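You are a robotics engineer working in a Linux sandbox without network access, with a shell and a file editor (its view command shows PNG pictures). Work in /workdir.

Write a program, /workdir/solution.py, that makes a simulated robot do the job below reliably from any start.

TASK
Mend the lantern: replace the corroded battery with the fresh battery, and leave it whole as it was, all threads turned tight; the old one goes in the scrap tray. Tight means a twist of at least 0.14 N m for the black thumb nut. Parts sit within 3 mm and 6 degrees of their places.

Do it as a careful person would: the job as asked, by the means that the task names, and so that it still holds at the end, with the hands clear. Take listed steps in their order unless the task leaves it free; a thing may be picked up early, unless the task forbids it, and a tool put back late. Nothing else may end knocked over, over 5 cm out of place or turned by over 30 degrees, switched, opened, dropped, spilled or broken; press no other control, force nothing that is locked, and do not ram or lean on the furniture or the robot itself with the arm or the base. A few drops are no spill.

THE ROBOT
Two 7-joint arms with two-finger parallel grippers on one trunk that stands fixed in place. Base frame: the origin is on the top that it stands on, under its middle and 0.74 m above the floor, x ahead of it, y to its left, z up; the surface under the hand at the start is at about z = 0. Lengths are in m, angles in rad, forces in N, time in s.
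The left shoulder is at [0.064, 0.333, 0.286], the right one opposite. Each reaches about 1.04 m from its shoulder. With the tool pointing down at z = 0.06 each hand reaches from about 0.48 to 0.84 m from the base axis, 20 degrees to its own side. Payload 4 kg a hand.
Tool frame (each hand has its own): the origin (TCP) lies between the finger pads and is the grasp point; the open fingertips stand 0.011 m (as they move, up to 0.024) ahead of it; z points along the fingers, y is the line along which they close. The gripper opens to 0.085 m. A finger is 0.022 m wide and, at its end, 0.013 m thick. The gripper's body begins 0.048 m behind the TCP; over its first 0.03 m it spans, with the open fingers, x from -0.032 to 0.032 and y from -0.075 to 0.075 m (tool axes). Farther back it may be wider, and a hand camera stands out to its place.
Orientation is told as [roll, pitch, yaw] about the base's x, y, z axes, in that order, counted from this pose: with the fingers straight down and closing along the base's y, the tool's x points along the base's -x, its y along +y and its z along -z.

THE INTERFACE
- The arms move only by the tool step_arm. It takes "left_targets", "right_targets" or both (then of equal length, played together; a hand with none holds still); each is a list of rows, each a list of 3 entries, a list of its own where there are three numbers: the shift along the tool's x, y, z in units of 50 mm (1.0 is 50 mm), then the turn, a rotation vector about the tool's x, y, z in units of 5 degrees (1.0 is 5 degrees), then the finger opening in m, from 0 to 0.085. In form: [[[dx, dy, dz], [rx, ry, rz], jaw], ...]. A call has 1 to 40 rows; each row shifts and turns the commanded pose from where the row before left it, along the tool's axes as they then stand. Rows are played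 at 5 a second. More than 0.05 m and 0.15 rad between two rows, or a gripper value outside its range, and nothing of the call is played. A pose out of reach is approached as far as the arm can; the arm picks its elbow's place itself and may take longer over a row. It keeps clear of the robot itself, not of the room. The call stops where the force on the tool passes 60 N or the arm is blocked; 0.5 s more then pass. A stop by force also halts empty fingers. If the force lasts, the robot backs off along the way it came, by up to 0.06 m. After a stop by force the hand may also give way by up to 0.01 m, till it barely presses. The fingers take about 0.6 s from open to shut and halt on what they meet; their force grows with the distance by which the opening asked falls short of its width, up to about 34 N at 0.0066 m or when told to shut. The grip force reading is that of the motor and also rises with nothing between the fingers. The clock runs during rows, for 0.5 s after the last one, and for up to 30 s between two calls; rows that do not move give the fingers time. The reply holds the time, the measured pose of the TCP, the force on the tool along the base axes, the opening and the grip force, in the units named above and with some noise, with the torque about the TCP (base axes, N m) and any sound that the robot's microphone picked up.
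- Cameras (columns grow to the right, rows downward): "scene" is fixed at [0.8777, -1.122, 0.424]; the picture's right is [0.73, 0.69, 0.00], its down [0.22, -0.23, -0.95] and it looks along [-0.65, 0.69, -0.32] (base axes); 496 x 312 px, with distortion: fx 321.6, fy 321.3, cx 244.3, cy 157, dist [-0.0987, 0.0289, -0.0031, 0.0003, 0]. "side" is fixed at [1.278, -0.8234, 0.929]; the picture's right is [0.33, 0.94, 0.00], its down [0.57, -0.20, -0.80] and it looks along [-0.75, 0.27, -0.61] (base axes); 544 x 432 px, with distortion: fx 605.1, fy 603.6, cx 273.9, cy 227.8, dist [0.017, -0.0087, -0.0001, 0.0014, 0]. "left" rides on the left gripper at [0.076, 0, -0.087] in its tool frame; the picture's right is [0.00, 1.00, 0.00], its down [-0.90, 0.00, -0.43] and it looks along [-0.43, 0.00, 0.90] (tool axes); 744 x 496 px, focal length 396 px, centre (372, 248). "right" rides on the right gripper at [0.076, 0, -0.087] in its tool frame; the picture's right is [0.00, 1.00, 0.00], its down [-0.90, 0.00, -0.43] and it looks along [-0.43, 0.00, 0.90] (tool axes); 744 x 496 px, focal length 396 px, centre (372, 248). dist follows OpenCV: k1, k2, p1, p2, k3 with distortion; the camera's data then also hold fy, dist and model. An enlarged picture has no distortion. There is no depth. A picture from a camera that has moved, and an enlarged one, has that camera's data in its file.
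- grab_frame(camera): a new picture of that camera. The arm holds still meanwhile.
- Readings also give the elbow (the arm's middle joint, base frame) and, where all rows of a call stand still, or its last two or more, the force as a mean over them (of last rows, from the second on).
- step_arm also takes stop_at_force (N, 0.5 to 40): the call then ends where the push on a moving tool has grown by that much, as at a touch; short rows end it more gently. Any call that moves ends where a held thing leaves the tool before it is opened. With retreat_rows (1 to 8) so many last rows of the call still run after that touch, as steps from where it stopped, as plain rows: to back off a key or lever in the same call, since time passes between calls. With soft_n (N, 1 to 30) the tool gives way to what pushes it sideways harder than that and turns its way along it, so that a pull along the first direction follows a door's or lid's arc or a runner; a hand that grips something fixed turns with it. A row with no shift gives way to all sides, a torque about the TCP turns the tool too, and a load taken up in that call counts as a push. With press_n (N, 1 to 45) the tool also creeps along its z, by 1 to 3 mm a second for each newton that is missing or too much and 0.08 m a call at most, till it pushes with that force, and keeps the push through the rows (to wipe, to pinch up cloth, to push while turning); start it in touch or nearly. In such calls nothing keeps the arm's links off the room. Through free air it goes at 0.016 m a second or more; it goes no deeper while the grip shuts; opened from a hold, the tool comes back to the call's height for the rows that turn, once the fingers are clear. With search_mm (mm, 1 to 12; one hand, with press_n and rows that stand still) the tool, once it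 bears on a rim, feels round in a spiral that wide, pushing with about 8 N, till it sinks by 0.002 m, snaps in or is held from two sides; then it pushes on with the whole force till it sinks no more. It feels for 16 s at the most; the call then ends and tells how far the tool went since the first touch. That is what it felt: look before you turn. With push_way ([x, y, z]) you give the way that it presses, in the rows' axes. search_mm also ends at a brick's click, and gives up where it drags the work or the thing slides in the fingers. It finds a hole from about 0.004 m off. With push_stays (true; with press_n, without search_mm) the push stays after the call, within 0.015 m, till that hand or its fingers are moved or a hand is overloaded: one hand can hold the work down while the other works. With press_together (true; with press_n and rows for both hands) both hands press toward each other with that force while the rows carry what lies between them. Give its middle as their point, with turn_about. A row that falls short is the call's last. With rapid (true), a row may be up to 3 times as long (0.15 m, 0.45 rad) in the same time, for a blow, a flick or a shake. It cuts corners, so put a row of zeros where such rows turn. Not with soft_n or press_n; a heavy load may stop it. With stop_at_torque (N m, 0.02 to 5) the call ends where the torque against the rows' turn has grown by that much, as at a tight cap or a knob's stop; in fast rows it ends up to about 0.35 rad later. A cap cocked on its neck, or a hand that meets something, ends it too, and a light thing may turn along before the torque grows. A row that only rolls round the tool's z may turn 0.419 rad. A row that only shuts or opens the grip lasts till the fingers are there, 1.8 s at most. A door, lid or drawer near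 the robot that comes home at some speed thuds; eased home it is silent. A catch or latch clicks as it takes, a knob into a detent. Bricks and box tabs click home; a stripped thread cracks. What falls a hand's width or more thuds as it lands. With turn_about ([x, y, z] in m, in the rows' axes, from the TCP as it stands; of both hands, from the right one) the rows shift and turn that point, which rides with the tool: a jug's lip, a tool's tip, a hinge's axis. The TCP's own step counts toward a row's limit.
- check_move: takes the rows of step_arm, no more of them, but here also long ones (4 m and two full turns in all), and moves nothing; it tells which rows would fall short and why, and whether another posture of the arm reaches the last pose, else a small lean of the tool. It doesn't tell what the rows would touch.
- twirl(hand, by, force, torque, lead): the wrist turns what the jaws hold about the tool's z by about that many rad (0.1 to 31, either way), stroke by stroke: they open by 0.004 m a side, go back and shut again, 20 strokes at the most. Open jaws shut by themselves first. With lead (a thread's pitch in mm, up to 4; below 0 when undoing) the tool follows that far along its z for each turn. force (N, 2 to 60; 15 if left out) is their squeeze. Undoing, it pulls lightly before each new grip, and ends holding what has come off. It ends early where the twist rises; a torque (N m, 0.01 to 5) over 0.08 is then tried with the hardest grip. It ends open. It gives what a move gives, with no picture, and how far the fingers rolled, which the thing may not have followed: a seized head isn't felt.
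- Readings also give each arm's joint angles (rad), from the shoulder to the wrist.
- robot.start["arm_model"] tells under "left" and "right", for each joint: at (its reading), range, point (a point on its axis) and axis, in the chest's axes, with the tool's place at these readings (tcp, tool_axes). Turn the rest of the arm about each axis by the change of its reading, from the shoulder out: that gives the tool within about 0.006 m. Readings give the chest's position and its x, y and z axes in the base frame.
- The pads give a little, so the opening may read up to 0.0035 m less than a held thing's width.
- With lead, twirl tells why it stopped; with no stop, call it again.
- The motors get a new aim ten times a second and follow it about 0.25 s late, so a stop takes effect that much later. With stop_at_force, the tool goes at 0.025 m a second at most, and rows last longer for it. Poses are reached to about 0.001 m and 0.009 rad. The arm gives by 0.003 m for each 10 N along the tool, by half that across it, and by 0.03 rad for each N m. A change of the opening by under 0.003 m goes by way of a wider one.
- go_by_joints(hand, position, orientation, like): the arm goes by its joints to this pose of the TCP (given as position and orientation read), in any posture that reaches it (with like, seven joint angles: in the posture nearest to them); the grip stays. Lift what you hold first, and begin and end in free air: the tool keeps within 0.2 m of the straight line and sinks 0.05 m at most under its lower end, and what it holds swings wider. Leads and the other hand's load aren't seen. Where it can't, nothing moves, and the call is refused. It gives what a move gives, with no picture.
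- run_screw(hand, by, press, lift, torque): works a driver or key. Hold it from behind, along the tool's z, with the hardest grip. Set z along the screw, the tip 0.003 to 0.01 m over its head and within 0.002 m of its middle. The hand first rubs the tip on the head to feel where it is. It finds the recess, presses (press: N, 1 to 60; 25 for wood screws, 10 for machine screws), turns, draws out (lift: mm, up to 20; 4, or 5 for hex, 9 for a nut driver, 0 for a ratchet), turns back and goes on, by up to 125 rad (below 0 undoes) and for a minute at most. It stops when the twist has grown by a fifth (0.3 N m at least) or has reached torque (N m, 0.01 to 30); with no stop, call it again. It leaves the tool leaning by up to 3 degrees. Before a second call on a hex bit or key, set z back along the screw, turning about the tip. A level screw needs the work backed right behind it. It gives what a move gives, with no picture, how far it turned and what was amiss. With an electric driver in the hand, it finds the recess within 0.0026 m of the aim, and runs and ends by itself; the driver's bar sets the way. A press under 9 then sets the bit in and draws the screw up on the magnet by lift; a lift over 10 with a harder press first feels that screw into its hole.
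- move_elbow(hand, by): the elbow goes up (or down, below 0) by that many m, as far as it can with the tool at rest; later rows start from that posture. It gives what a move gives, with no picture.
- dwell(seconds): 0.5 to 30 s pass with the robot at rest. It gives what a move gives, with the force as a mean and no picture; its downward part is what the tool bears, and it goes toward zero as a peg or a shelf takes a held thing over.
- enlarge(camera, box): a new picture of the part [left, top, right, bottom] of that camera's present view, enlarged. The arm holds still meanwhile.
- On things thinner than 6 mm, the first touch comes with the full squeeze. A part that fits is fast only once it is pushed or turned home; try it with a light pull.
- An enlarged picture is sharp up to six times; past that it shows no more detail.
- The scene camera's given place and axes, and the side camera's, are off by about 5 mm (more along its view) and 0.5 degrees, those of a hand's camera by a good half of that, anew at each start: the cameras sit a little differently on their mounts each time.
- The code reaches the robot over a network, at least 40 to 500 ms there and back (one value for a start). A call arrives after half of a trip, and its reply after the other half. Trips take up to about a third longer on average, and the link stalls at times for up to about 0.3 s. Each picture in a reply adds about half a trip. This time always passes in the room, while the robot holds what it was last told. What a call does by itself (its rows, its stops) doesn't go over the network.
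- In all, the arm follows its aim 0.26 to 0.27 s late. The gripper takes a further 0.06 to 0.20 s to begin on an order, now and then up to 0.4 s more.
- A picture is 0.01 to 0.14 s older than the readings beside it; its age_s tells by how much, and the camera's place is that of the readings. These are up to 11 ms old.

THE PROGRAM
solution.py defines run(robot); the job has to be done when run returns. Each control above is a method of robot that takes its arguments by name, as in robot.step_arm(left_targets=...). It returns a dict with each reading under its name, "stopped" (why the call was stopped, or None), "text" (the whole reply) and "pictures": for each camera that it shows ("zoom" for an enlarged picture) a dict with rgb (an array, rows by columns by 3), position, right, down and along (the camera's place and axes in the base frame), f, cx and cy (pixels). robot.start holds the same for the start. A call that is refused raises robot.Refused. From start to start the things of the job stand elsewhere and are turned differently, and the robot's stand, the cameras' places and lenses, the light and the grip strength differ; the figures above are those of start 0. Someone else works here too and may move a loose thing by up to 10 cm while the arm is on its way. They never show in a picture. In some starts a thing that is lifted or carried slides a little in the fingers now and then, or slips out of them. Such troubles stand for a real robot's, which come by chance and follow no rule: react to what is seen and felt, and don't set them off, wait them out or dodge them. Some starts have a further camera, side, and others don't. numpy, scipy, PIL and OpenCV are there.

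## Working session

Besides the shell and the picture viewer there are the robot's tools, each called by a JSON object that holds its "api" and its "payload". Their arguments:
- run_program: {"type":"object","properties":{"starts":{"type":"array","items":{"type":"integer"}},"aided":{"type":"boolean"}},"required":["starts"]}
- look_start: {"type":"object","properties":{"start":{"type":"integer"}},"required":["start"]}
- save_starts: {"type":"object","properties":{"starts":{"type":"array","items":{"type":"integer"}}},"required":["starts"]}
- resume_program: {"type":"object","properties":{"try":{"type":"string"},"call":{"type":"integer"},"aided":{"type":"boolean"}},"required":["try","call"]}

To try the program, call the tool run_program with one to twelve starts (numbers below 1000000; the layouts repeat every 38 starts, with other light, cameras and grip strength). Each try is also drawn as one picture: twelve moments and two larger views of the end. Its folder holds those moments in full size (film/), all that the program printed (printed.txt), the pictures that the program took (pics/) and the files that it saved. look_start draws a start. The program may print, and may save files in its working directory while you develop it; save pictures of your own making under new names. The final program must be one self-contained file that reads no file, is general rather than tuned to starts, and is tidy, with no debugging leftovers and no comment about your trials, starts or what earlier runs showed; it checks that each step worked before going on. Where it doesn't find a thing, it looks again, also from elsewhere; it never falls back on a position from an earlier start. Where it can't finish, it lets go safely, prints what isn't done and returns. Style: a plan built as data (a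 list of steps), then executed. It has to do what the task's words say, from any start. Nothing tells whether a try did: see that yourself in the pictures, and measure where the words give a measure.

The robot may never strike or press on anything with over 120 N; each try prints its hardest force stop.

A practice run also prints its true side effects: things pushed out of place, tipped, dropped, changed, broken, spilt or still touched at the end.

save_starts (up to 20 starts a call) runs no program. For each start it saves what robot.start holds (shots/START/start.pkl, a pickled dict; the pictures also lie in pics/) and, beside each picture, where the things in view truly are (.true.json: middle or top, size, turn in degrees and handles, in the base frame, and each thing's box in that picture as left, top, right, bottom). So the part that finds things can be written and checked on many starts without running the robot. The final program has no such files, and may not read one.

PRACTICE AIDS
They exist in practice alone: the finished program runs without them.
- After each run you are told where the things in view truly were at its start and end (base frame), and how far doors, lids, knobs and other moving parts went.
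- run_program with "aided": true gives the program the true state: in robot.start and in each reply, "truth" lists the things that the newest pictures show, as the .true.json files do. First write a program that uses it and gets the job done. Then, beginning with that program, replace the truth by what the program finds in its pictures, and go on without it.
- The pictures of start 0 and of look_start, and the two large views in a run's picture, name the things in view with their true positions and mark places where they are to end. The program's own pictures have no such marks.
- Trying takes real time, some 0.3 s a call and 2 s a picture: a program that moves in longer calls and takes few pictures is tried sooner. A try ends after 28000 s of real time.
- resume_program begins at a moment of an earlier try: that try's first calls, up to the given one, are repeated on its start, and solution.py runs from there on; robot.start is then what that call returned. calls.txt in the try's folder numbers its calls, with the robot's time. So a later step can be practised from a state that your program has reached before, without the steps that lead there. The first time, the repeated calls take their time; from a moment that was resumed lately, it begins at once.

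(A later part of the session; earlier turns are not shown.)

```bash
cd /workdir; cat src/e_scene.py src/f_planner.py
```

```text
# ---------------------------------------------------------------- what is where

BOTH_WAYS = (0, PI)
ALL_ROUND = np.arange(8) * PI / 4


def grips(height, yaws, offset=0.0, leans=(0.0,)):
    """Tool poses in a thing's frame that put the finger pads at this height; offset and lean are away from the camera."""
    return [frame((0, 0, height), yaw) @ frame((offset, 0, 0)) @ DOWN @ frame(pitch=-lean) @ frame((0, 0, -0.012))
            for lean in leans for yaw in yaws]


class Thing:
    """A rigid thing, with its frame under its middle. It rests on its base: the table (None), a thing or an arm.

    In the batteries, x points to the contacts. A part has a seat in the lantern, and must be aligned with that
    from `mouth` above it. `grips` suit the lantern; `spare_grips` are for the open table.
    """

    def __init__(self, name, blocks, grain, width=None, opening=None, grips=(), spare_grips=(), seat=None, mouth=0.0, weight=0.0):
        self.name, self.blocks, self.grain, self.weight = name, blocks, grain, weight
        self.width, self.opening, self.grips, self.spare_grips = width, opening, list(grips), list(spare_grips)
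        self.seat, self.mouth = seat, mouth
        self.round = blocks in (NUT, GLOBE)
        self.base = self.place = None

    @property
    def pose(self):
        return self.place if self.base is None else self.base.pose @ self.place

    @property
    def bearers(self):
        """This thing, what it rests on, what that rests on, and so on."""
        chain = [self]
        while chain[-1].base is not None:
            chain.append(chain[-1].base)
        return chain

    @property
    def known(self):
        return self.bearers[-1].pose is not None

    @property
    def held(self):
        return isinstance(self.base, Arm)

    def rest(self, base, pose):
        self.base, self.place = base, pose if base is None else inverse(base.pose) @ pose


class Scene:
    """The things on the table, and the eyes to keep track of them."""

    def __init__(self, robot):
        self.robot = robot
        self.arms = [Arm(robot, side) for side in ("left", "right")]
        battery = dict(width=0.047, opening=0.056, grips=grips(0.042, BOTH_WAYS, leans=(0.1,)), seat=frame((0, 0, 0.005)),
                       spare_grips=grips(0.031, BOTH_WAYS, leans=(-0.3, 0.4, -0.55, 0.6, -0.75, 0.75)), mouth=0.048, weight=4.5)
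        nut = dict(width=0.0215, opening=0.034, grips=grips(0.015, ALL_ROUND), mouth=0.012)
        self.things = {thing.name: thing for thing in (
            Thing("lantern", LANTERN, 0.012, 0.0135, 0.04, grips(0.171, BOTH_WAYS), weight=10),
            Thing("tray", TRAY, 0.012),
            Thing("leaflet", LEAFLET, 0.011),
            Thing("fresh battery", FRESH, 0.009, **battery),
            Thing("corroded battery", CORRODED, 0.007, **battery),
            Thing("bar", BAR, 0.005, 0.016, 0.026, grips(0.0145, BOTH_WAYS, offset=0.028),
                  seat=frame((-0.031, 0, 0.052), PI / 2), mouth=0.021),
            Thing("deck", DECK, 0.01, 0.024, 0.044, grips(0.05, BOTH_WAYS), seat=frame((0, 0, 0.068)), mouth=0.096, weight=1),
            Thing("globe", GLOBE, 0.004, 0.058, 0.078, grips(0.051, BOTH_WAYS), seat=frame((0, 0, 0.072)), mouth=0.012),
            Thing("hood", HOOD, 0.012, 0.0135, 0.04, grips(0.034, BOTH_WAYS), seat=frame((0, 0, 0.137)), mouth=0.018, weight=1),
            Thing("first nut", NUT, 0.004, seat=frame((STUD, 0, 0.152)), **nut),
            Thing("second nut", NUT, 0.004, seat=frame((-STUD, 0, 0.152)), **nut))}
        self.lantern, self.tray = self.things["lantern"], self.things["tray"]
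        for thing in self.things.values():
            if thing.seat is not None and thing.name != "fresh battery":
                thing.base, thing.place = self.lantern, thing.seat
        self.stand = POST + [block for arm in self.arms for block in arm.chain.column()]
        self.table = None

    def other(self, arm):
        return self.arms[arm is self.arms[0]]

    def riders(self, base):
        return [thing for thing in self.things.values() if thing.base is base]

    def model(self, thing):
        """The blocks of a thing and of all that rides on it, in its frame."""
        return thing.blocks + [block.placed(rider.place) for rider in self.riders(thing) for block in rider.blocks]

    def load(self, arm):
        """The blocks of what a hand holds, in the tool's frame."""
        return [block.placed(thing.place) for thing in self.riders(arm) for block in self.model(thing)]

    def solids(self, *but):
        """The blocks of all known things, but these and what they bear."""
        return [block.placed(thing.pose) for thing in self.things.values()
                if thing.known and not any(bearer in but for bearer in thing.bearers) for block in thing.blocks]

    def on_table(self, points, margin):
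        return (np.abs(carry(inverse(self.table), points)[..., :2]) < TABLE[0].half[:2] - margin).all(-1)

    def robot_blocks(self, seeing=None):
        """The robot itself as it stands, without the hand that is looking."""
        return self.stand + [block for arm in self.arms for block in arm.solids(arm.joints)[:3 if arm is seeing else 4]]

    def view(self, arm, picture=None):
        picture = picture or self.robot.grab_frame(camera=arm.side)["pictures"][arm.side]
        arm.view = View(picture, arm.mount, [block.placed(arm.pose) for block in fingers(arm.width)],
                        self.robot_blocks(arm))
        return arm.view

    def find_table(self, views):
        """Fits the table top, with its y axis toward the green wall."""
        feet = np.array([arm.chain.shoulder * (1, 1, 0) for arm in self.arms])
        guesses = [guess for guess in candidates(TABLE, views, lattice(np.zeros(3), 0.6, 0.03), 0.035, 16)
                   if TABLE[0].placed(guess).distance(feet).max() < 0.001]
        if not guesses:
            raise Trouble("the table's edges are not to be seen")
        pose = max((Match(TABLE, guess, views, self.solids(), reaches=(20, 10, 6)) for guess in guesses[:5]),
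                   key=lambda match: match.hits).pose
        beyond = np.array([(x, y, 0) for x in np.linspace(-1, 1, 40) for y in (0.4, 0.45, 0.5)])
        self.table = max((pose, pose @ frame(yaw=PI)), key=lambda turned: sum(
            np.nansum(view.read(tone(view.rgb, "green"), view.project(carry(turned, beyond)))) for view in views))

    def search(self, thing, views, middle, reach):
        """The best match for a thing that stands upright on the table somewhere round that point, or None."""
        model, cover = self.model(thing), self.solids(thing)
        places = lattice(middle * (1, 1, 0), reach, thing.grain)
        places = places[self.on_table(places, -0.02)]
        if reach > 0.3:
            places = places[views[-1].shows(places + main_block(model).bounds[1, 2] * UP, cover)]
        if not len(places):
            return None
        matches = [Match(model, guess @ frame(yaw=turn), views, cover)
                   for guess in candidates(model, views, places, thing.grain) for turn in BOTH_WAYS]
        matches = [match for match in matches if match.good
                   and clearance(cover + self.stand, moved_balls(match.pose, as_balls(model))) > -0.006]
        former = thing.pose if thing.known else np.eye(4)
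        return max(matches, key=lambda match: match.worth + match.pose[:2, 0] @ former[:2, 0], default=None)

    def sight(self, thing, views, sure=0.8):
        """Brings a thing's pose up to date; tells whether these views show it."""
        if thing.base is not None and not self.sight(thing.base, views, 0.6):
            return False
        match = Match(self.model(thing), thing.pose, views, self.solids(thing))
        if thing.base is None and not (match.good and match.share > sure):
            other = self.search(thing, views, thing.pose[:3, 3], 0.15)
            if other and (not match.good or other.worth > 1.1 * match.worth):
                match = other
        if match.good:
            thing.rest(thing.base, match.pose)
        return match.good

    def sight_held(self, thing):
        """Brings a thing's pose in the hand up to date; tells whether the hand's camera shows it."""
        arm = thing.base
        match = Match(self.model(thing), thing.pose, [self.view(arm)], [], IN_HAND, reaches=(24, 12, 6, 3))
        if match.good:
            thing.rest(arm, match.pose)
        return match.good


# ---------------------------------------------------------------- where the arms can go

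MARGIN = 0.02
FLOOR = box(4, 4, -0.1, 0.06)
UNEXPLORED = box(4, 4, -0.1, 0.28)
SWEEP = 1.6
ROOMINESS = [(0.0, 0.035, 0.8), (0.15, 0.022, 1.2), (0.5, 0.013, 3.0)]


def hover(tool, base):
    """The pose over a grip from which the hand, and what it holds, can move sideways."""
    return at_height(tool, max(tool[2, 3] + 0.1, 0.25 if base is not None and base.name == "lantern" else 0.15))


class Planner:
    """Works out postures, routes, viewpoints, grips and free places. It moves nothing."""

    def __init__(self, scene):
        self.scene, self.refused, self.worker = scene, [], None
        self.ground = UNEXPLORED

    def obstacles(self, arm, *but, now=False):
        """What an arm must keep clear of, with the other arm at its home, or as it stands now."""
        scene, idle = self.scene, self.scene.other(arm)
        return (scene.solids(arm, *but) + scene.stand + [WALL.placed(scene.table)]
                + idle.solids(idle.joints if now else idle.home))

    def hand(self, arm):
        balls = hand_balls(round(arm.width, 2))
        return np.vstack([balls, as_balls(self.scene.load(arm))]) if self.scene.riders(arm) else balls

    def posture(self, arm, pose):
        for side, other in self.refused:
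            distance, angle = apart(pose, other)
            if side == arm.side and distance < 0.015 and angle < 0.1:
                return None
        within = arm.sector[0] < arm.chain.bearing(pose[:3, 3]) < arm.sector[1]
        return arm.chain.solve(pose) if within else None

    def effort(self, arm, poses, hand, blocks, margin=0.004):
        """How awkward the worst of these poses is: 0 for easy, about 1 near a limit, infinity if it can't be taken."""
        worst = 0.0
        for pose in poses:
            joints = self.posture(arm, pose)
            gap = -1 if joints is None else clearance(blocks, arm.balls(joints, hand))
            if gap < margin:
                return np.inf
            span = arm.chain.span(pose)
            worst = max(worst, 0.05 * abs(joints[6]) + ramp(abs(joints[6]), 2.1, 2.6) + ramp(span, 0.285, 0.252)
                        + ramp(span, 0.64, 0.705) + ramp(gap, margin + 0.02, margin))
        return worst

    def route(self, arm, goal, now=False):
        """Poses and joint angles by way of which an arm can swing to a pose; None if there is no way."""
        chain, hand = arm.chain, self.hand(arm)
        blocks = self.obstacles(arm, now=now) + [self.ground]
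        poses = [arm.pose, goal]
        for end in (arm.pose, goal):
            poses += [at_height(end, z) for z in (0.22, 0.32, 0.42) if z > end[2, 3] + 0.02]
            poses += [chain.upright(chain.around(chain.bearing(end[:3, 3]), radius, z), np.clip(roll, -1.5, 1.5))
                      for radius, z in ((0.21, 0.4), (0.33, 0.42), (0.48, 0.42))
                      for roll in [wrap(heading(end) - chain.bearing(end[:3, 3]))]]
        joints = [arm.joints] + [self.posture(arm, pose) for pose in poses[1:]]
        room = {node: gaps(blocks, arm.balls(angles, hand)) for node, angles in enumerate(joints) if angles is not None}
        nodes = [node for node in room if node < 2 or room[node].min() > MARGIN]

        def time(one, other):
            return np.abs(joints[one] - joints[other]).max() * 3 + (one != other)

        def free(one, other):
            need = np.minimum(np.minimum(room[one], room[other]), MARGIN) - 0.004
            return all((gaps(blocks, arm.balls(angles, hand)) > need).all()
                       for angles in np.linspace(joints[one], joints[other], int(5 * time(one, other)) + 3)[1:-1])

        queue, reached = [(0, 0, [0])] if 1 in nodes else [], set()
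        while queue:
            _, spent, path = heapq.heappop(queue)
            last = path[-1]
            if last in reached or (last and not free(path[-2], last)):
                continue
            if last == 1:
                legs = [angles for one, other in zip(path, path[1:]) for angles in np.linspace(
                    joints[one], joints[other], int(abs(joints[one][0] - joints[other][0]) / 1.2) + 2)[1:]]
                return [(chain.forward(angles)[0], angles) for angles in legs[:-1]] + [(goal, joints[1])]
            reached.add(last)
            for node in set(nodes) - reached:
                heapq.heappush(queue, (spent + time(last, node) + time(node, 1), spent + time(last, node), path + [node]))
        return None

    def allot(self, arm):
        """Sets how far an arm can swing round, and its home: drawn in, as far from the other arm as the wall allows."""
        chain, blocks = arm.chain, self.scene.stand + [WALL.placed(self.scene.table)]
        postures = {bearing: chain.solve(chain.upright(chain.around(bearing, 0.21, 0.4)))
                    for bearing in np.arange(-3, 3.01, 0.1)}
        runs = [list(run) for free, run in itertools.groupby(postures, key=lambda bearing: clearance(
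            blocks, arm.balls(postures[bearing], hand_balls(OPEN))) > MARGIN + 0.01) if free]
        if runs:
            run = min(runs, key=lambda run: np.abs(run - chain.bearing(arm.pose[:3, 3])).min())
            arm.sector = run[0] - 0.3, run[-1] + 0.3
            outward = np.sign(chain.shoulder[1]) * PI / 2
            bearing = min(run[1:-1] or run, key=lambda each: abs(each - outward))
            stretched = chain.solve(chain.upright(chain.around(bearing, 0.38, 0.4)))
            roomy = abs(bearing - outward) < 0.3 and clearance(blocks, arm.balls(stretched, hand_balls(OPEN))) > 0.06
            arm.home = stretched if roomy else postures[bearing]

    def vantages(self, arm, poses, points, cost):
        """The poses that an arm can take, with the share of these points that each shows; the most worthwhile first."""
        scene, idle = self.scene, self.scene.other(arm)
        cover = [block for block in scene.solids(arm) + scene.stand + idle.solids(idle.home) if block.opaque]
        view, load, shares = copy.copy(arm.view), scene.load(arm), []
        view.arms, view.mount = [], arm.mount
        for pose in poses:
            view.given = pose @ arm.lens
            shares.append(view.shows(points, cover + [block.placed(pose) for block in load]).mean())
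        blocks, hand = self.obstacles(arm) + [self.ground], self.hand(arm)
        for share, pose in sorted(zip(shares, poses), key=lambda pair: cost(pair[1]) - pair[0]):
            if self.effort(arm, [pose], hand, blocks, MARGIN) < 1.5 and self.route(arm, pose):
                yield share, pose

    def overlooks(self, arm, points, views):
        """Poses high over the table that show these points, away from where those views were taken."""
        chain = arm.chain
        poses = [chain.upright(chain.around(bearing, radius, 0.41), roll) for bearing in np.arange(-2.8, 2.9, 0.4)
                 for radius in (0.25, 0.45) for roll in (-2, -1, 0, 1, 2)]
        poses = [pose for pose in poses if self.scene.on_table(pose[:3, 3], -0.15)
                 and all(np.linalg.norm((pose @ arm.lens)[:3, 3] - view.eye) > 0.05 for view in views)]
        return self.vantages(arm, poses, points, lambda pose: 0.02 * sum(apart(arm.pose, pose)))

    def viewpoints(self, arm, thing, eyes):
        """Poses for a close look at a thing, away from where the camera has been already."""
        block = main_block([block.placed(thing.pose) for block in self.scene.model(thing)])
        top = carry(block.pose, block.ring(24)[0] + block.half[2] * UP)
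        middle = at_height(thing.pose, top[:, 2].max())[:3, 3]
        poses = [arm.chain.upright(spot + rise * UP, roll) for spot in lattice(middle, 0.14, 0.07)
                 for rise in (0.12, 0.2, 0.3) for roll in (-2.1, -1.4, -0.7, 0, 0.7, 1.4, 2.1)]
        poses = [pose for pose in poses if 0.26 < arm.chain.span(pose) < 0.69
                 and all(np.linalg.norm((pose @ arm.lens)[:3, 3] - eye) > 0.15 for eye in eyes)]

        def cost(pose):
            return 2 * np.linalg.norm((pose @ arm.lens)[:3, 3] - middle) + 0.04 * apart(arm.pose, pose)[1]

        return self.vantages(arm, sorted(poses, key=cost)[:250], top, cost)

    def access(self, arm, grip, thing, base, pose):
        """The effort for an arm to take a thing from this pose on this base, or to put it there."""
        tool = pose @ grip
        if not 0.252 < arm.chain.span(tool) < 0.705:
            return np.inf
        poses = [between(tool, hover(tool, base), share) for share in (0, 1, 0.5)]
        if thing.blocks is NUT and base is not None:
            poses += [arm.chain.upright(tool[:3, 3], roll) for roll in (-SWEEP - 0.4, 0, SWEEP + 0.4)]
        skipped = (thing, base) if base is self.scene.lantern else (thing,)
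        return self.effort(arm, poses, hand_balls(thing.opening), self.obstacles(arm, *skipped))

    def holds(self, thing, base):
        """The arms and grips that may serve for a thing on this base, each with a price."""
        if base is self.scene.lantern or not thing.spare_grips and thing is not self.scene.lantern:
            return [(0.0, self.worker, grip) for grip in thing.grips]
        return [(0.3 * (arm is not self.worker) + (1 + grip[2, 2]) * 4, arm, grip)
                for arm in self.scene.arms for grip in thing.grips + thing.spare_grips]

    def options(self, thing, base, poses, holds=None):
        """The ways to get at a thing in one of these poses, as (cost, arm, grip, pose); the cheapest first."""
        ways = [(price + self.access(arm, grip, thing, base, pose), arm, grip, pose)
                for price, arm, grip in holds or self.holds(thing, base) for pose in poses]
        return sorted((way for way in ways if way[0] < np.inf), key=lambda way: way[0])

    def first_grip(self, thing, takers):
        """The arm and grip to take a thing with: one of the takers, or else one that can hand it on to them."""
        ways = self.options(thing, thing.base, [thing.pose])
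        for _, arm, grip, _ in ways:
            if not takers or any(arm is taker and grip is hold for _, taker, hold in takers):
                return arm, grip
        for _, arm, grip, _ in ways[:4]:
            if self.parking(thing, arm, grip, takers) is not None:
                return arm, grip
        raise Trouble(f"no hand gets at the {thing.name}")

    def places(self, thing, spots, costs, yaws):
        """Poses at these spots in which a thing stands free on the table, with the effort that each is worth.

        Cheap and roomy ones come first.
        """
        scene = self.scene
        foot, blocks = as_balls(scene.model(thing)), scene.solids(thing) + scene.stand
        wanted = [block.placed(each.pose) for each in (scene.lantern, scene.things["fresh battery"])
                  if each is not thing and each.base is None and thing is not scene.lantern for block in each.blocks]
        room = np.min([block.distance(spots + 0.01 * UP) for block in blocks if block.solid], 0)
        choices = [(costs[index] + penalty, index, spare, limit) for penalty, spare, limit in ROOMINESS
                   for index in np.flatnonzero(scene.on_table(spots, 0.03) & (room > spare + foot[:, 1].max()))]
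        for _, index, spare, limit in sorted(choices):
            for yaw in yaws(spots[index]):
                pose = frame(spots[index], yaw)
                balls = moved_balls(pose, foot)
                if (scene.on_table(balls[:, :3], max(spare, 0.02)).all() and clearance(blocks, balls) > spare
                        and clearance(wanted, balls) > 1.6 * spare):
                    yield pose, limit

    def parking(self, thing, arm, grip, takers):
        """A free place where an arm with this grip can set a thing down, and one of the takers can get at it."""
        spots = lattice(arm.chain.shoulder * (1, 1, 0), 0.7, 0.025)

        def off_middle(each):
            return np.abs(np.hypot(*(spots - each.chain.shoulder).T[:2]) - 0.43)

        def yaws(spot):
            return arm.chain.bearing(spot) - heading(grip) + np.array([0, 0.8, -0.8, 1.6, -1.6, 2.2, -2.2])

        strain = np.maximum(off_middle(arm), np.min([off_middle(taker) for _, taker, _ in takers], 0))
        costs = 0.5 * np.hypot(*(spots - thing.pose[:3, 3]).T[:2]) + 8 * strain ** 2
        for pose, limit in self.places(thing, spots[strain < 0.26], costs[strain < 0.26], yaws):
            if (self.access(arm, grip, thing, None, pose) < limit
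                    and any(self.access(taker, hold, thing, None, pose) < limit
                            and (taker is arm or self.route(taker, hover(pose @ hold, None))) for _, taker, hold in takers)
                    and (not thing.held or self.route(arm, hover(pose @ grip, None)))):
                return pose
        return None

    def haul(self, goal, ways):
        """Of these ways to take the lantern, an arm, a grip and a height to carry it straight to a pose; or None."""
        lantern = self.scene.lantern
        for lift, (_, arm, grip, _) in itertools.product((0.012, 0.06), ways):
            hand = np.vstack([hand_balls(0.02), moved_balls(inverse(grip), as_balls(self.scene.model(lantern)))])
            path = [shifted(between(lantern.pose, goal, share) @ grip, lift * UP) for share in np.linspace(0, 1, 9)]
            if (self.access(arm, grip, lantern, None, goal) < 3
                    and self.effort(arm, path, hand, self.obstacles(arm, lantern), 0.003) < 4):
                return arm, grip, lift
        return None

    def workable(self, arm, pose, limit):
        """Whether an arm gets at every part if the lantern stands there, whichever way round that is."""
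        lantern = self.scene.lantern
        return all(any(self.access(arm, grip, part, lantern, pose @ frame(yaw=turn) @ part.seat) < limit
                       for grip in part.grips) for part in self.scene.riders(lantern) for turn in BOTH_WAYS)

    def workplace(self):
        """The arm that is to do the work, and where the lantern is to go for it (None if it can stay)."""
        lantern, choices = self.scene.lantern, []
        middle, ways = lantern.pose[:3, 3], self.options(lantern, None, [lantern.pose])
        for arm in sorted(self.scene.arms, key=lambda each: abs(each.chain.radius(middle) - 0.35)):
            relays = 0.15 * sum(not 0.24 < arm.chain.radius(thing.pose[:3, 3]) < 0.66
                                for thing in (self.scene.tray, self.scene.things["fresh battery"]))
            if arm.chain.radius(middle) < 0.6 and self.workable(arm, lantern.pose, 0.9):
                choices.append((relays, arm, None))
                continue
            spots = np.array([spot for spot in lattice(middle, 0.5, 0.02) if 0.24 < arm.chain.radius(spot) < 0.58])
            for pose, limit in self.places(lantern, spots, np.linalg.norm(spots - middle, axis=1),
                                           lambda _: heading(lantern.pose) + np.array([0, 0.4, -0.4, 0.8, -0.8])):
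                cost = relays + 0.1 + apart(lantern.pose, pose)[0]
                if cost > min([choice[0] for choice in choices] + [0.9]):
                    break
                if self.haul(pose, ways) and self.workable(arm, pose, min(limit, 1.2)):
                    choices.append((cost, arm, pose))
                    break
        if not choices:
            raise Trouble("no place was found where an arm gets at the whole lantern")
        return min(choices, key=lambda choice: choice[0])[1:]
```

```bash
cd /workdir; cat src/g_job.py
```

```text
# ---------------------------------------------------------------- the job

NUDGES = [(0, 0), (-0.001, 0), (0.001, 0), (0, 0.001), (0, -0.001), (-0.002, 0), (0.002, 0)]
PITCH = 0.0008
NUT_HELD, NUT_LOOSE = 0.018, 0.032
TIGHT = 0.22


class Job:
    """The steps of the plan, and the skills that they are made of. A step that raises Trouble can be done again."""

    def __init__(self, robot):
        self.robot, self.scene = robot, Scene(robot)
        self.planner = Planner(self.scene)
        self.lantern, self.tray, self.things = self.scene.lantern, self.scene.tray, self.scene.things
        self.overviews, self.origin = [], None

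    # -- moving about

    def move(self, arm, goal):
        distance, angle = apart(arm.pose, goal)
        if distance < 0.02 and angle < 0.2:
            return arm.go(goal)
        route = self.planner.route(arm, goal, now=True)
        try:
            for pose, joints in route or ():
                arm.swing(pose, joints)
        except self.robot.Refused:
            route = None
        if route is None:
            self.planner.refused.append((arm.side, goal))
            raise Trouble("the arm found no way")

    def stow(self, arm):
        home = arm.chain.forward(arm.home)[0]
        if apart(arm.pose, home)[0] > 0.02:
            self.move(arm, home)

    def travel(self, arm, goal):
        self.stow(self.scene.other(arm))
        self.move(arm, goal)

    # -- looking

    def find_table(self):
        scene = self.scene
        self.overviews = [scene.view(arm) for arm in scene.arms]
        self.overviews += [View(self.robot.grab_frame(camera=name)["pictures"][name], arms=scene.robot_blocks())
                           for name in self.robot.start["pictures"] if name not in ("left", "right")]
        scene.find_table(self.overviews)
        for arm in scene.arms:
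            self.planner.allot(arm)

    def scan(self):
        """Takes pictures from above that together show the table as far as the arms reach."""
        scene, views = self.scene, []
        cells = lattice(np.zeros(3), 1, 0.05)
        cells = cells[[min(arm.chain.radius(cell) for arm in scene.arms) < 0.7 for cell in cells]]
        unseen = np.ones(len(cells), bool)
        while len(views) < 7:
            wanted = cells[unseen & scene.on_table(cells, 0.02)]
            offers = [(share * len(wanted) - 8 * (arm is not self.planner.worker), share * len(wanted), arm, pose)
                      for arm in scene.arms if len(wanted)
                      for share, pose in itertools.islice(self.planner.overlooks(arm, wanted, self.overviews), 1)]
            _, gain, arm, pose = max(offers, key=lambda offer: offer[0], default=(0, 0, None, None))
            if gain < 12:
                break
            self.travel(arm, pose)
            views.append(scene.view(arm))
            self.overviews.append(views[-1])
            unseen &= ~(views[-1].shows(cells, scene.solids()) & (np.linalg.norm(cells - views[-1].eye, axis=1) < 0.75))
        return views

    def find(self, *names):
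        """Searches the whole table for things."""
        views, missing = self.scan(), []
        if self.planner.ground is UNEXPLORED:
            self.scene.find_table(self.overviews)
        for thing in (self.things[name] for name in names):
            matches = [self.scene.search(thing, [view], np.zeros(3), 1) for view in views]
            best = max(filter(None, matches), key=lambda match: match.worth, default=None)
            if best is None:
                missing.append(thing.name)
            else:
                thing.rest(None, best.pose)
        if missing:
            raise Trouble(f"the {missing[0]} is not to be seen")

    def survey(self):
        self.find(*(name for name in ("tray", "lantern", "leaflet", "fresh battery") if not self.things[name].known))
        self.planner.ground = FLOOR

    def look_at(self, thing, arm=None, count=1):
        """Looks at a thing closely, from as many sides as it takes."""
        arms, views = [arm] if arm else sorted(self.scene.arms, key=lambda each: (
            each is not self.planner.worker, each.chain.radius(thing.pose[:3, 3]))), []
        for _ in range(count + 2):
            offers = ((each, pose) for each in arms for share, pose in itertools.islice(
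                self.planner.viewpoints(each, thing, [view.eye for view in views]), 1) if share > 0.3)
            arm, pose = next(offers, (None, None))
            if arm is None:
                break
            self.travel(arm, pose)
            views.append(self.scene.view(arm))
            if len(views) >= count and self.scene.sight(thing, views[-count:]):
                return
        self.find(thing.bearers[-1].name)
        raise Trouble(f"the {thing.name} was not where it had been")

    def calibrate(self):
        """Fits the mount of the working hand's camera, from pictures of the lantern on all sides."""
        arm, views = self.planner.worker, []
        for roll, height in ((-2.1, 0.26), (-0.7, 0.34), (0.7, 0.26), (2.1, 0.34)):
            poses = [arm.chain.upright(spot + height * UP, roll) for spot in lattice(self.lantern.pose[:3, 3], 0.06, 0.03)]
            for _, pose in itertools.islice(self.planner.vantages(
                    arm, poses, self.lantern.pose[None, :3, 3] + 0.15 * UP,
                    lambda pose: np.linalg.norm(pose[:2, 3] - self.lantern.pose[:2, 3])), 1):
                self.travel(arm, pose)
                views.append(self.scene.view(arm))
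        if len(views) < 3 or not self.scene.sight(self.lantern, views[:1]):
            self.look_at(self.lantern)
            raise Trouble("the lantern could not be seen from all sides")
        match = Match(self.scene.model(self.lantern), self.lantern.pose, views, self.scene.solids(self.lantern),
                      reaches=(24, 14, 8, 4, 3, 3), calibrate=True)
        if match.share < 0.7:
            raise Trouble("the pictures of the lantern do not agree")
        self.lantern.rest(None, match.pose)
        arm.mount = views[0].mount

    def find_contacts(self):
        """Finds out which way round the battery and its bar lie in the open lantern."""
        bar, old, fresh = (self.things[name] for name in ("bar", "corroded battery", "fresh battery"))
        self.look_at(self.lantern, self.planner.worker)
        view = self.planner.worker.view
        fits = [Match(BAR, self.lantern.pose @ frame(yaw=turn) @ bar.seat, [view], []) for turn in BOTH_WAYS]
        if fits[0].good == fits[1].good:
            raise Trouble("the bar is not to be seen")
        for thing in (bar, old, fresh):
            thing.seat = frame(yaw=PI * fits[1].good) @ thing.seat
        bar.place, old.place = bar.seat, old.seat

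    # -- taking and putting

    def reach_for(self, thing, arm, grip):
        """Brings the open fingers round a thing, and watches it on the way."""
        planned = thing.pose
        self.travel(arm, hover(planned @ grip, thing.base))
        arm.grip(thing.opening)
        if not self.scene.sight(thing, [self.scene.view(arm)]):
            self.look_at(thing)
            self.travel(arm, hover(thing.pose @ grip, thing.base))
        depth = as_balls(self.scene.model(thing))[:, 2].max() - grip[2, 3] + 0.04
        for height in (depth, 0):
            distance, angle = apart(planned, thing.pose)
            if distance > 0.012 or angle > 0.15 and not thing.round:
                raise Trouble(f"the {thing.name} has moved")
            arm.go(shifted(thing.pose @ grip, height * UP), step=0.005, stop_at_force=3)
            planned = thing.pose
            self.scene.sight(thing, [self.scene.view(arm)])
            if height:
                arm.settle(shifted(thing.pose @ grip, height * UP), 0.001)
        if apart(planned, thing.pose)[0] > 0.004:
            raise Trouble(f"the {thing.name} has moved")
        arm.settle(thing.pose @ grip, 0.0007)

    def check_grip(self, thing, arm):
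        if abs(arm.width - thing.width) > 0.003:
            raise Trouble(f"the {thing.name} is not between the fingers")

    def take(self, thing, arm, grip, lift=None):
        base = thing.base
        threaded = base is self.lantern and thing.blocks is NUT
        if threaded:
            grip = inverse(thing.pose) @ arm.chain.upright((thing.pose @ grip)[:3, 3], -SWEEP)
        self.reach_for(thing, arm, grip)
        arm.grip(thing.width - 0.009)
        self.check_grip(thing, arm)
        if threaded:
            self.unscrew(thing, arm)
        turn = heading(arm.pose) + PI - heading(thing.pose)
        thing.rest(arm, thing.pose @ frame(yaw=turn if thing.round else wrap(2 * turn) / 2))
        thing.place[1, 3] = 0
        top = hover(arm.pose, base) if lift is None else shifted(arm.pose, lift * UP)
        if base is self.lantern:
            arm.go(shifted(arm.pose, thing.mouth * UP), step=0.005, stop_at_force=thing.weight + 4)
        arm.go(top, step=0.01)
        self.check_grip(thing, arm)
        if arm.force[2] < -thing.weight - 4:
            raise Trouble(f"something hangs on the {thing.name}")
        self.scene.sight_held(thing)

    def lower(self, thing, goal, mouth, nudges):
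        """Lowers the held thing to a pose by feel, from `mouth` above it; tries a little aside where it catches."""
        arm = thing.base
        arm.go(shifted(goal, mouth * UP) @ inverse(thing.place), step=0.005, stop_at_force=3)
        self.scene.sight_held(thing)
        for nudge in nudges:
            arm.settle(goal @ frame((*nudge, mouth)) @ inverse(thing.place), 0.0005 if len(nudges) > 1 else 0.002)
            if len(nudges) > 1:
                arm.press(mouth + 0.003)
            else:
                arm.touch(mouth + 0.006)
            self.check_grip(thing, arm)
            if thing.pose[2, 3] - goal[2, 3] < 0.0025:
                return
        raise Trouble(f"the {thing.name} does not go down to its place")

    def release(self, thing, base):
        arm, pose = thing.base, thing.pose
        arm.grip(thing.opening)
        height = 0 if base is None else thing.seat[2, 3] if base is self.lantern else 0.004
        thing.rest(base, frame((*pose[:2, 3], height), heading(pose)))
        arm.go(shifted(arm.pose, 0.04 * UP), step=0.005, stop_at_force=6)
        arm.go(hover(shifted(arm.pose, -0.04 * UP), base), step=0.01)

    def put(self, thing, base, place):
        """Puts the held thing on the table or in another thing, at a pose given in the frame of that."""
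        arm = thing.base
        if base is not None:
            self.look_at(base, arm, 2 if base is self.lantern else 1)
        goal = place if base is None else base.pose @ place
        self.travel(arm, hover(goal @ inverse(thing.place), base))
        self.check_grip(thing, arm)
        self.scene.sight_held(thing)
        if base is not self.lantern:
            self.lower(thing, goal, 0.01, NUDGES[:1])
        elif thing.blocks is NUT:
            self.screw_on(thing, arm, goal)
        else:
            self.lower(thing, goal, thing.mouth, NUDGES)
        self.release(thing, base)

    def set_aside(self, thing, takers):
        arm, grip = thing.base, inverse(thing.place)
        place = self.planner.parking(thing, arm, grip, takers or [(0, arm, grip)])
        if place is None:
            raise Trouble(f"there is no free place for the {thing.name}")
        self.put(thing, None, place)

    def bring(self, thing, base, places):
        """Brings a thing to one of these places in a base, by way of the table if no one grip serves both ends."""
        planner = self.planner
        for _ in range(4):
            goals = [base.pose @ place for place in places]
            ends = planner.options(thing, base, goals)
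            takers = [(0, arm, grip) for _, arm, grip, _ in ends]
            if not thing.held:
                self.take(thing, *planner.first_grip(thing, takers))
            arm, grip = thing.base, inverse(thing.place)
            fitting = base is not self.lantern or thing.round or any(
                each is arm and np.less(apart(grip, hold), (0.005, 0.1)).all() for _, each, hold in takers)
            ways = planner.options(thing, base, goals, [(0, arm, grip)]) if fitting else []
            if thing.round and fitting:
                ways = planner.options(thing, base, [goal @ frame(yaw=yaw) for goal in goals for yaw in ALL_ROUND],
                                       [(0, arm, grip)])
            if ways and (base is not self.lantern or arm is planner.worker):
                return self.put(thing, base, inverse(base.pose) @ ways[0][3])
            self.set_aside(thing, takers)
        raise Trouble(f"no grip takes the {thing.name} to the {base.name}")

    def haul(self, goal):
        """Carries the closed lantern by its handle, low over the table."""
        lantern = self.lantern
        way = self.planner.haul(goal, self.planner.options(lantern, None, [lantern.pose]))
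        if way is None:
            raise Trouble("there is no way to carry the lantern")
        arm, grip, lift = way
        self.take(lantern, arm, grip, lift)
        arm.go(shifted(goal, lift * UP) @ inverse(lantern.place), step=0.008, stop_at_force=8)
        self.check_grip(lantern, arm)
        self.lower(lantern, goal, 0.008, NUDGES[:1])
        self.release(lantern, None)

    # -- threads

    def on_thread(self, arm):
        """Pulls lightly on the nut in the fingers; tells whether the thread holds it."""
        start = arm.pose[2, 3]
        for _ in range(8):
            arm.play(arm.rise(0.0012 + GIVE * max(arm.force[2], 0)) + arm.still(3))
            if arm.force[2] < -2.5:
                return True
            if arm.pose[2, 3] > start + 0.0025:
                return False
        raise Trouble("the hand does not rise")

    def unscrew(self, nut, arm):
        """Turns the gripped nut, stroke by stroke, till a light pull lifts it."""
        offset, start = inverse(arm.pose) @ nut.pose, arm.pose
        arm.play(arm.still(2), press_n=8)
        arm.play(arm.roll(0.8, 0.1), press_n=8)
        arm.play(arm.relax() + arm.roll(2 * SWEEP - 0.8) + arm.still(2))
        for stroke in range(1, 25):
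            self.check_grip(nut, arm)
            if not self.on_thread(arm):
                nut.rest(nut.base, arm.pose @ offset)
                return arm.grip(nut.width - 0.009)
            self.regrip(arm, shifted(start, min(stroke * PITCH * SWEEP / PI, 0.005) * UP), -SWEEP)
            arm.play(arm.still() + arm.roll(2 * SWEEP) + arm.still(2))
        raise Trouble("the nut does not come off")

    def regrip(self, arm, pose, roll):
        """Opens the fingers a little, goes to the place of that pose and rolls back. The next row shuts them."""
        arm.jaw = NUT_LOOSE
        shift = (inverse(arm.pose) @ pose)[:3, 3]
        arm.play(arm.still() + arm.relax() + [arm.row(shift)] + arm.roll(roll - arm.rolled))
        arm.jaw = NUT_HELD

    def screw_on(self, nut, arm, goal):
        """Starts the held nut on its stud and runs it down till it meets the hood."""
        start = arm.chain.upright(goal[:3, 3], SWEEP + 0.4)
        goal = goal @ frame(yaw=heading(start) - heading(goal @ inverse(nut.place)))
        self.move(arm, at_height(goal @ inverse(nut.place), arm.pose[2, 3]))
        arm.go(shifted(goal, nut.mouth * UP) @ inverse(nut.place), step=0.005, stop_at_force=3)
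        self.scene.sight_held(nut)
        arm.settle(shifted(goal, nut.mouth * UP) @ inverse(nut.place))
        arm.press(nut.mouth, 4)
        if nut.pose[2, 3] > goal[2, 3] + 0.006:
            arm.play(arm.still(2), press_n=5, search_mm=3)
        self.check_grip(nut, arm)
        arm.play(arm.roll(-2 * SWEEP - 0.8, 0.2), press_n=4)
        if not self.on_thread(arm):
            raise Trouble("the nut did not take the thread")
        start, lowest = arm.pose, (goal @ inverse(nut.place))[2, 3]
        nut.rest(self.lantern, self.lantern.pose @ nut.seat)
        for stroke in range(25):
            self.regrip(arm, at_height(start, max(start[2, 3] - stroke * PITCH * SWEEP / PI, lowest)), SWEEP)
            if arm.play(arm.still() + arm.roll(-2 * SWEEP), stop_at_torque=0.12):
                return nut.rest(arm, nut.pose)
        raise Trouble("the nut does not come down on the hood")

    def tighten(self, name):
        """Turns a nut to the torque, and takes a new grip to feel that it stays there."""
        nut, arm = self.things[name], self.planner.worker
        grip = inverse(nut.pose) @ arm.chain.upright(nut.pose[:3, 3] + 0.0295 * UP, 1.0)
        self.reach_for(nut, arm, grip)
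        for _ in range(6):
            arm.grip(0)
            self.check_grip(nut, arm)
            arm.play(arm.still(2), press_n=10)
            before = arm.pose
            stopped = arm.play(arm.roll(-0.9, 0.03), press_n=10, stop_at_torque=TIGHT)
            arm.grip(nut.opening)
            if stopped and apart(before, arm.pose)[1] < 0.06:
                return arm.go(hover(arm.pose, self.lantern), step=0.01)
            if arm.rolled < -1.2:
                break
        raise Trouble("the nut does not get tight")

    # -- steps

    def make_room(self):
        """Chooses the working arm, and carries the lantern to where that gets at all of it."""
        self.look_at(self.lantern)
        if self.origin is None:
            self.origin = self.lantern.pose
        self.planner.worker, goal = self.planner.workplace()
        if goal is not None:
            self.haul(goal)

    def take_off(self, name):
        part = self.things[name]
        if part.base is self.lantern:
            self.take(part, *self.planner.first_grip(part, []))
        if part.held:
            self.set_aside(part, [])

    def scrap(self, name):
        thing = self.things[name]
        if thing.base is not self.tray:
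            self.bring(thing, self.tray, [frame((0, 0, 0.004), yaw) for yaw in np.arange(12) * PI / 6])
        self.look_at(thing)
        if (np.abs(thing.place[:2, 3]) > (0.03, 0.02)).any():
            raise Trouble(f"the {name} is not well in the tray")

    def put_in(self, name):
        part = self.things[name]
        if part.base is not self.lantern:
            self.bring(part, self.lantern, [part.seat])
        self.scene.sight(part, [self.scene.view(self.planner.worker)])

    def return_lantern(self):
        self.look_at(self.lantern)
        distance, angle = apart(self.lantern.pose, self.origin)
        if distance > 0.015 or angle > 0.15:
            self.haul(self.origin)

    def clear_hands(self):
        for arm in self.scene.arms:
            self.stow(arm)

    def recover(self):
        """After trouble: notes what has left the fingers, and lifts the hands clear."""
        for arm in self.scene.arms:
            for thing in self.scene.riders(arm):
                if abs(arm.width - thing.width) > 0.003:
                    thing.rest(None, frame(thing.pose[:3, 3] * (1, 1, 0), heading(thing.pose)))
            if not self.scene.riders(arm) and arm.jaw < arm.width + 0.005:
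                arm.grip(min(arm.width + 0.012, OPEN))
            if arm.pose[2, 3] < 0.24:
                arm.line(at_height(arm.pose, 0.25), 0.005, stop_at_force=15)


PLAN = [
    ("find the table", Job.find_table),
    ("find the things on it", Job.survey),
    ("make room to work on the lantern", Job.make_room),
    ("true up the hand's camera", Job.calibrate),
    ("take off the first nut", Job.take_off, "first nut"),
    ("take off the second nut", Job.take_off, "second nut"),
    ("take off the hood", Job.take_off, "hood"),
    ("take off the globe", Job.take_off, "globe"),
    ("take off the deck", Job.take_off, "deck"),
    ("see which way the battery lies", Job.find_contacts),
    ("take out the bar", Job.take_off, "bar"),
    ("scrap the corroded battery", Job.scrap, "corroded battery"),
    ("put in the fresh battery", Job.put_in, "fresh battery"),
    ("put back the bar", Job.put_in, "bar"),
    ("put back the deck", Job.put_in, "deck"),
    ("put back the globe", Job.put_in, "globe"),
    ("put back the hood", Job.put_in, "hood"),
    ("screw on the second nut", Job.put_in, "second nut"),
    ("screw on the first nut", Job.put_in, "first nut"),
    ("tighten the first nut", Job.tighten, "first nut"),
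    ("tighten the second nut", Job.tighten, "second nut"),
    ("return the lantern to its place", Job.return_lantern),
    ("take the hands away", Job.clear_hands),
]


def run(robot):
    job = Job(robot)
    for index, (words, step, *arguments) in enumerate(PLAN):
        for _ in range(5):
            try:
                step(job, *arguments)
                break
            except Trouble as trouble:
                print(f"{words}: {trouble}")
                job.recover()
        else:
            print("Not done: " + "; ".join(words for words, *_ in PLAN[index:]))
            return
    print("The lantern is mended.")
```

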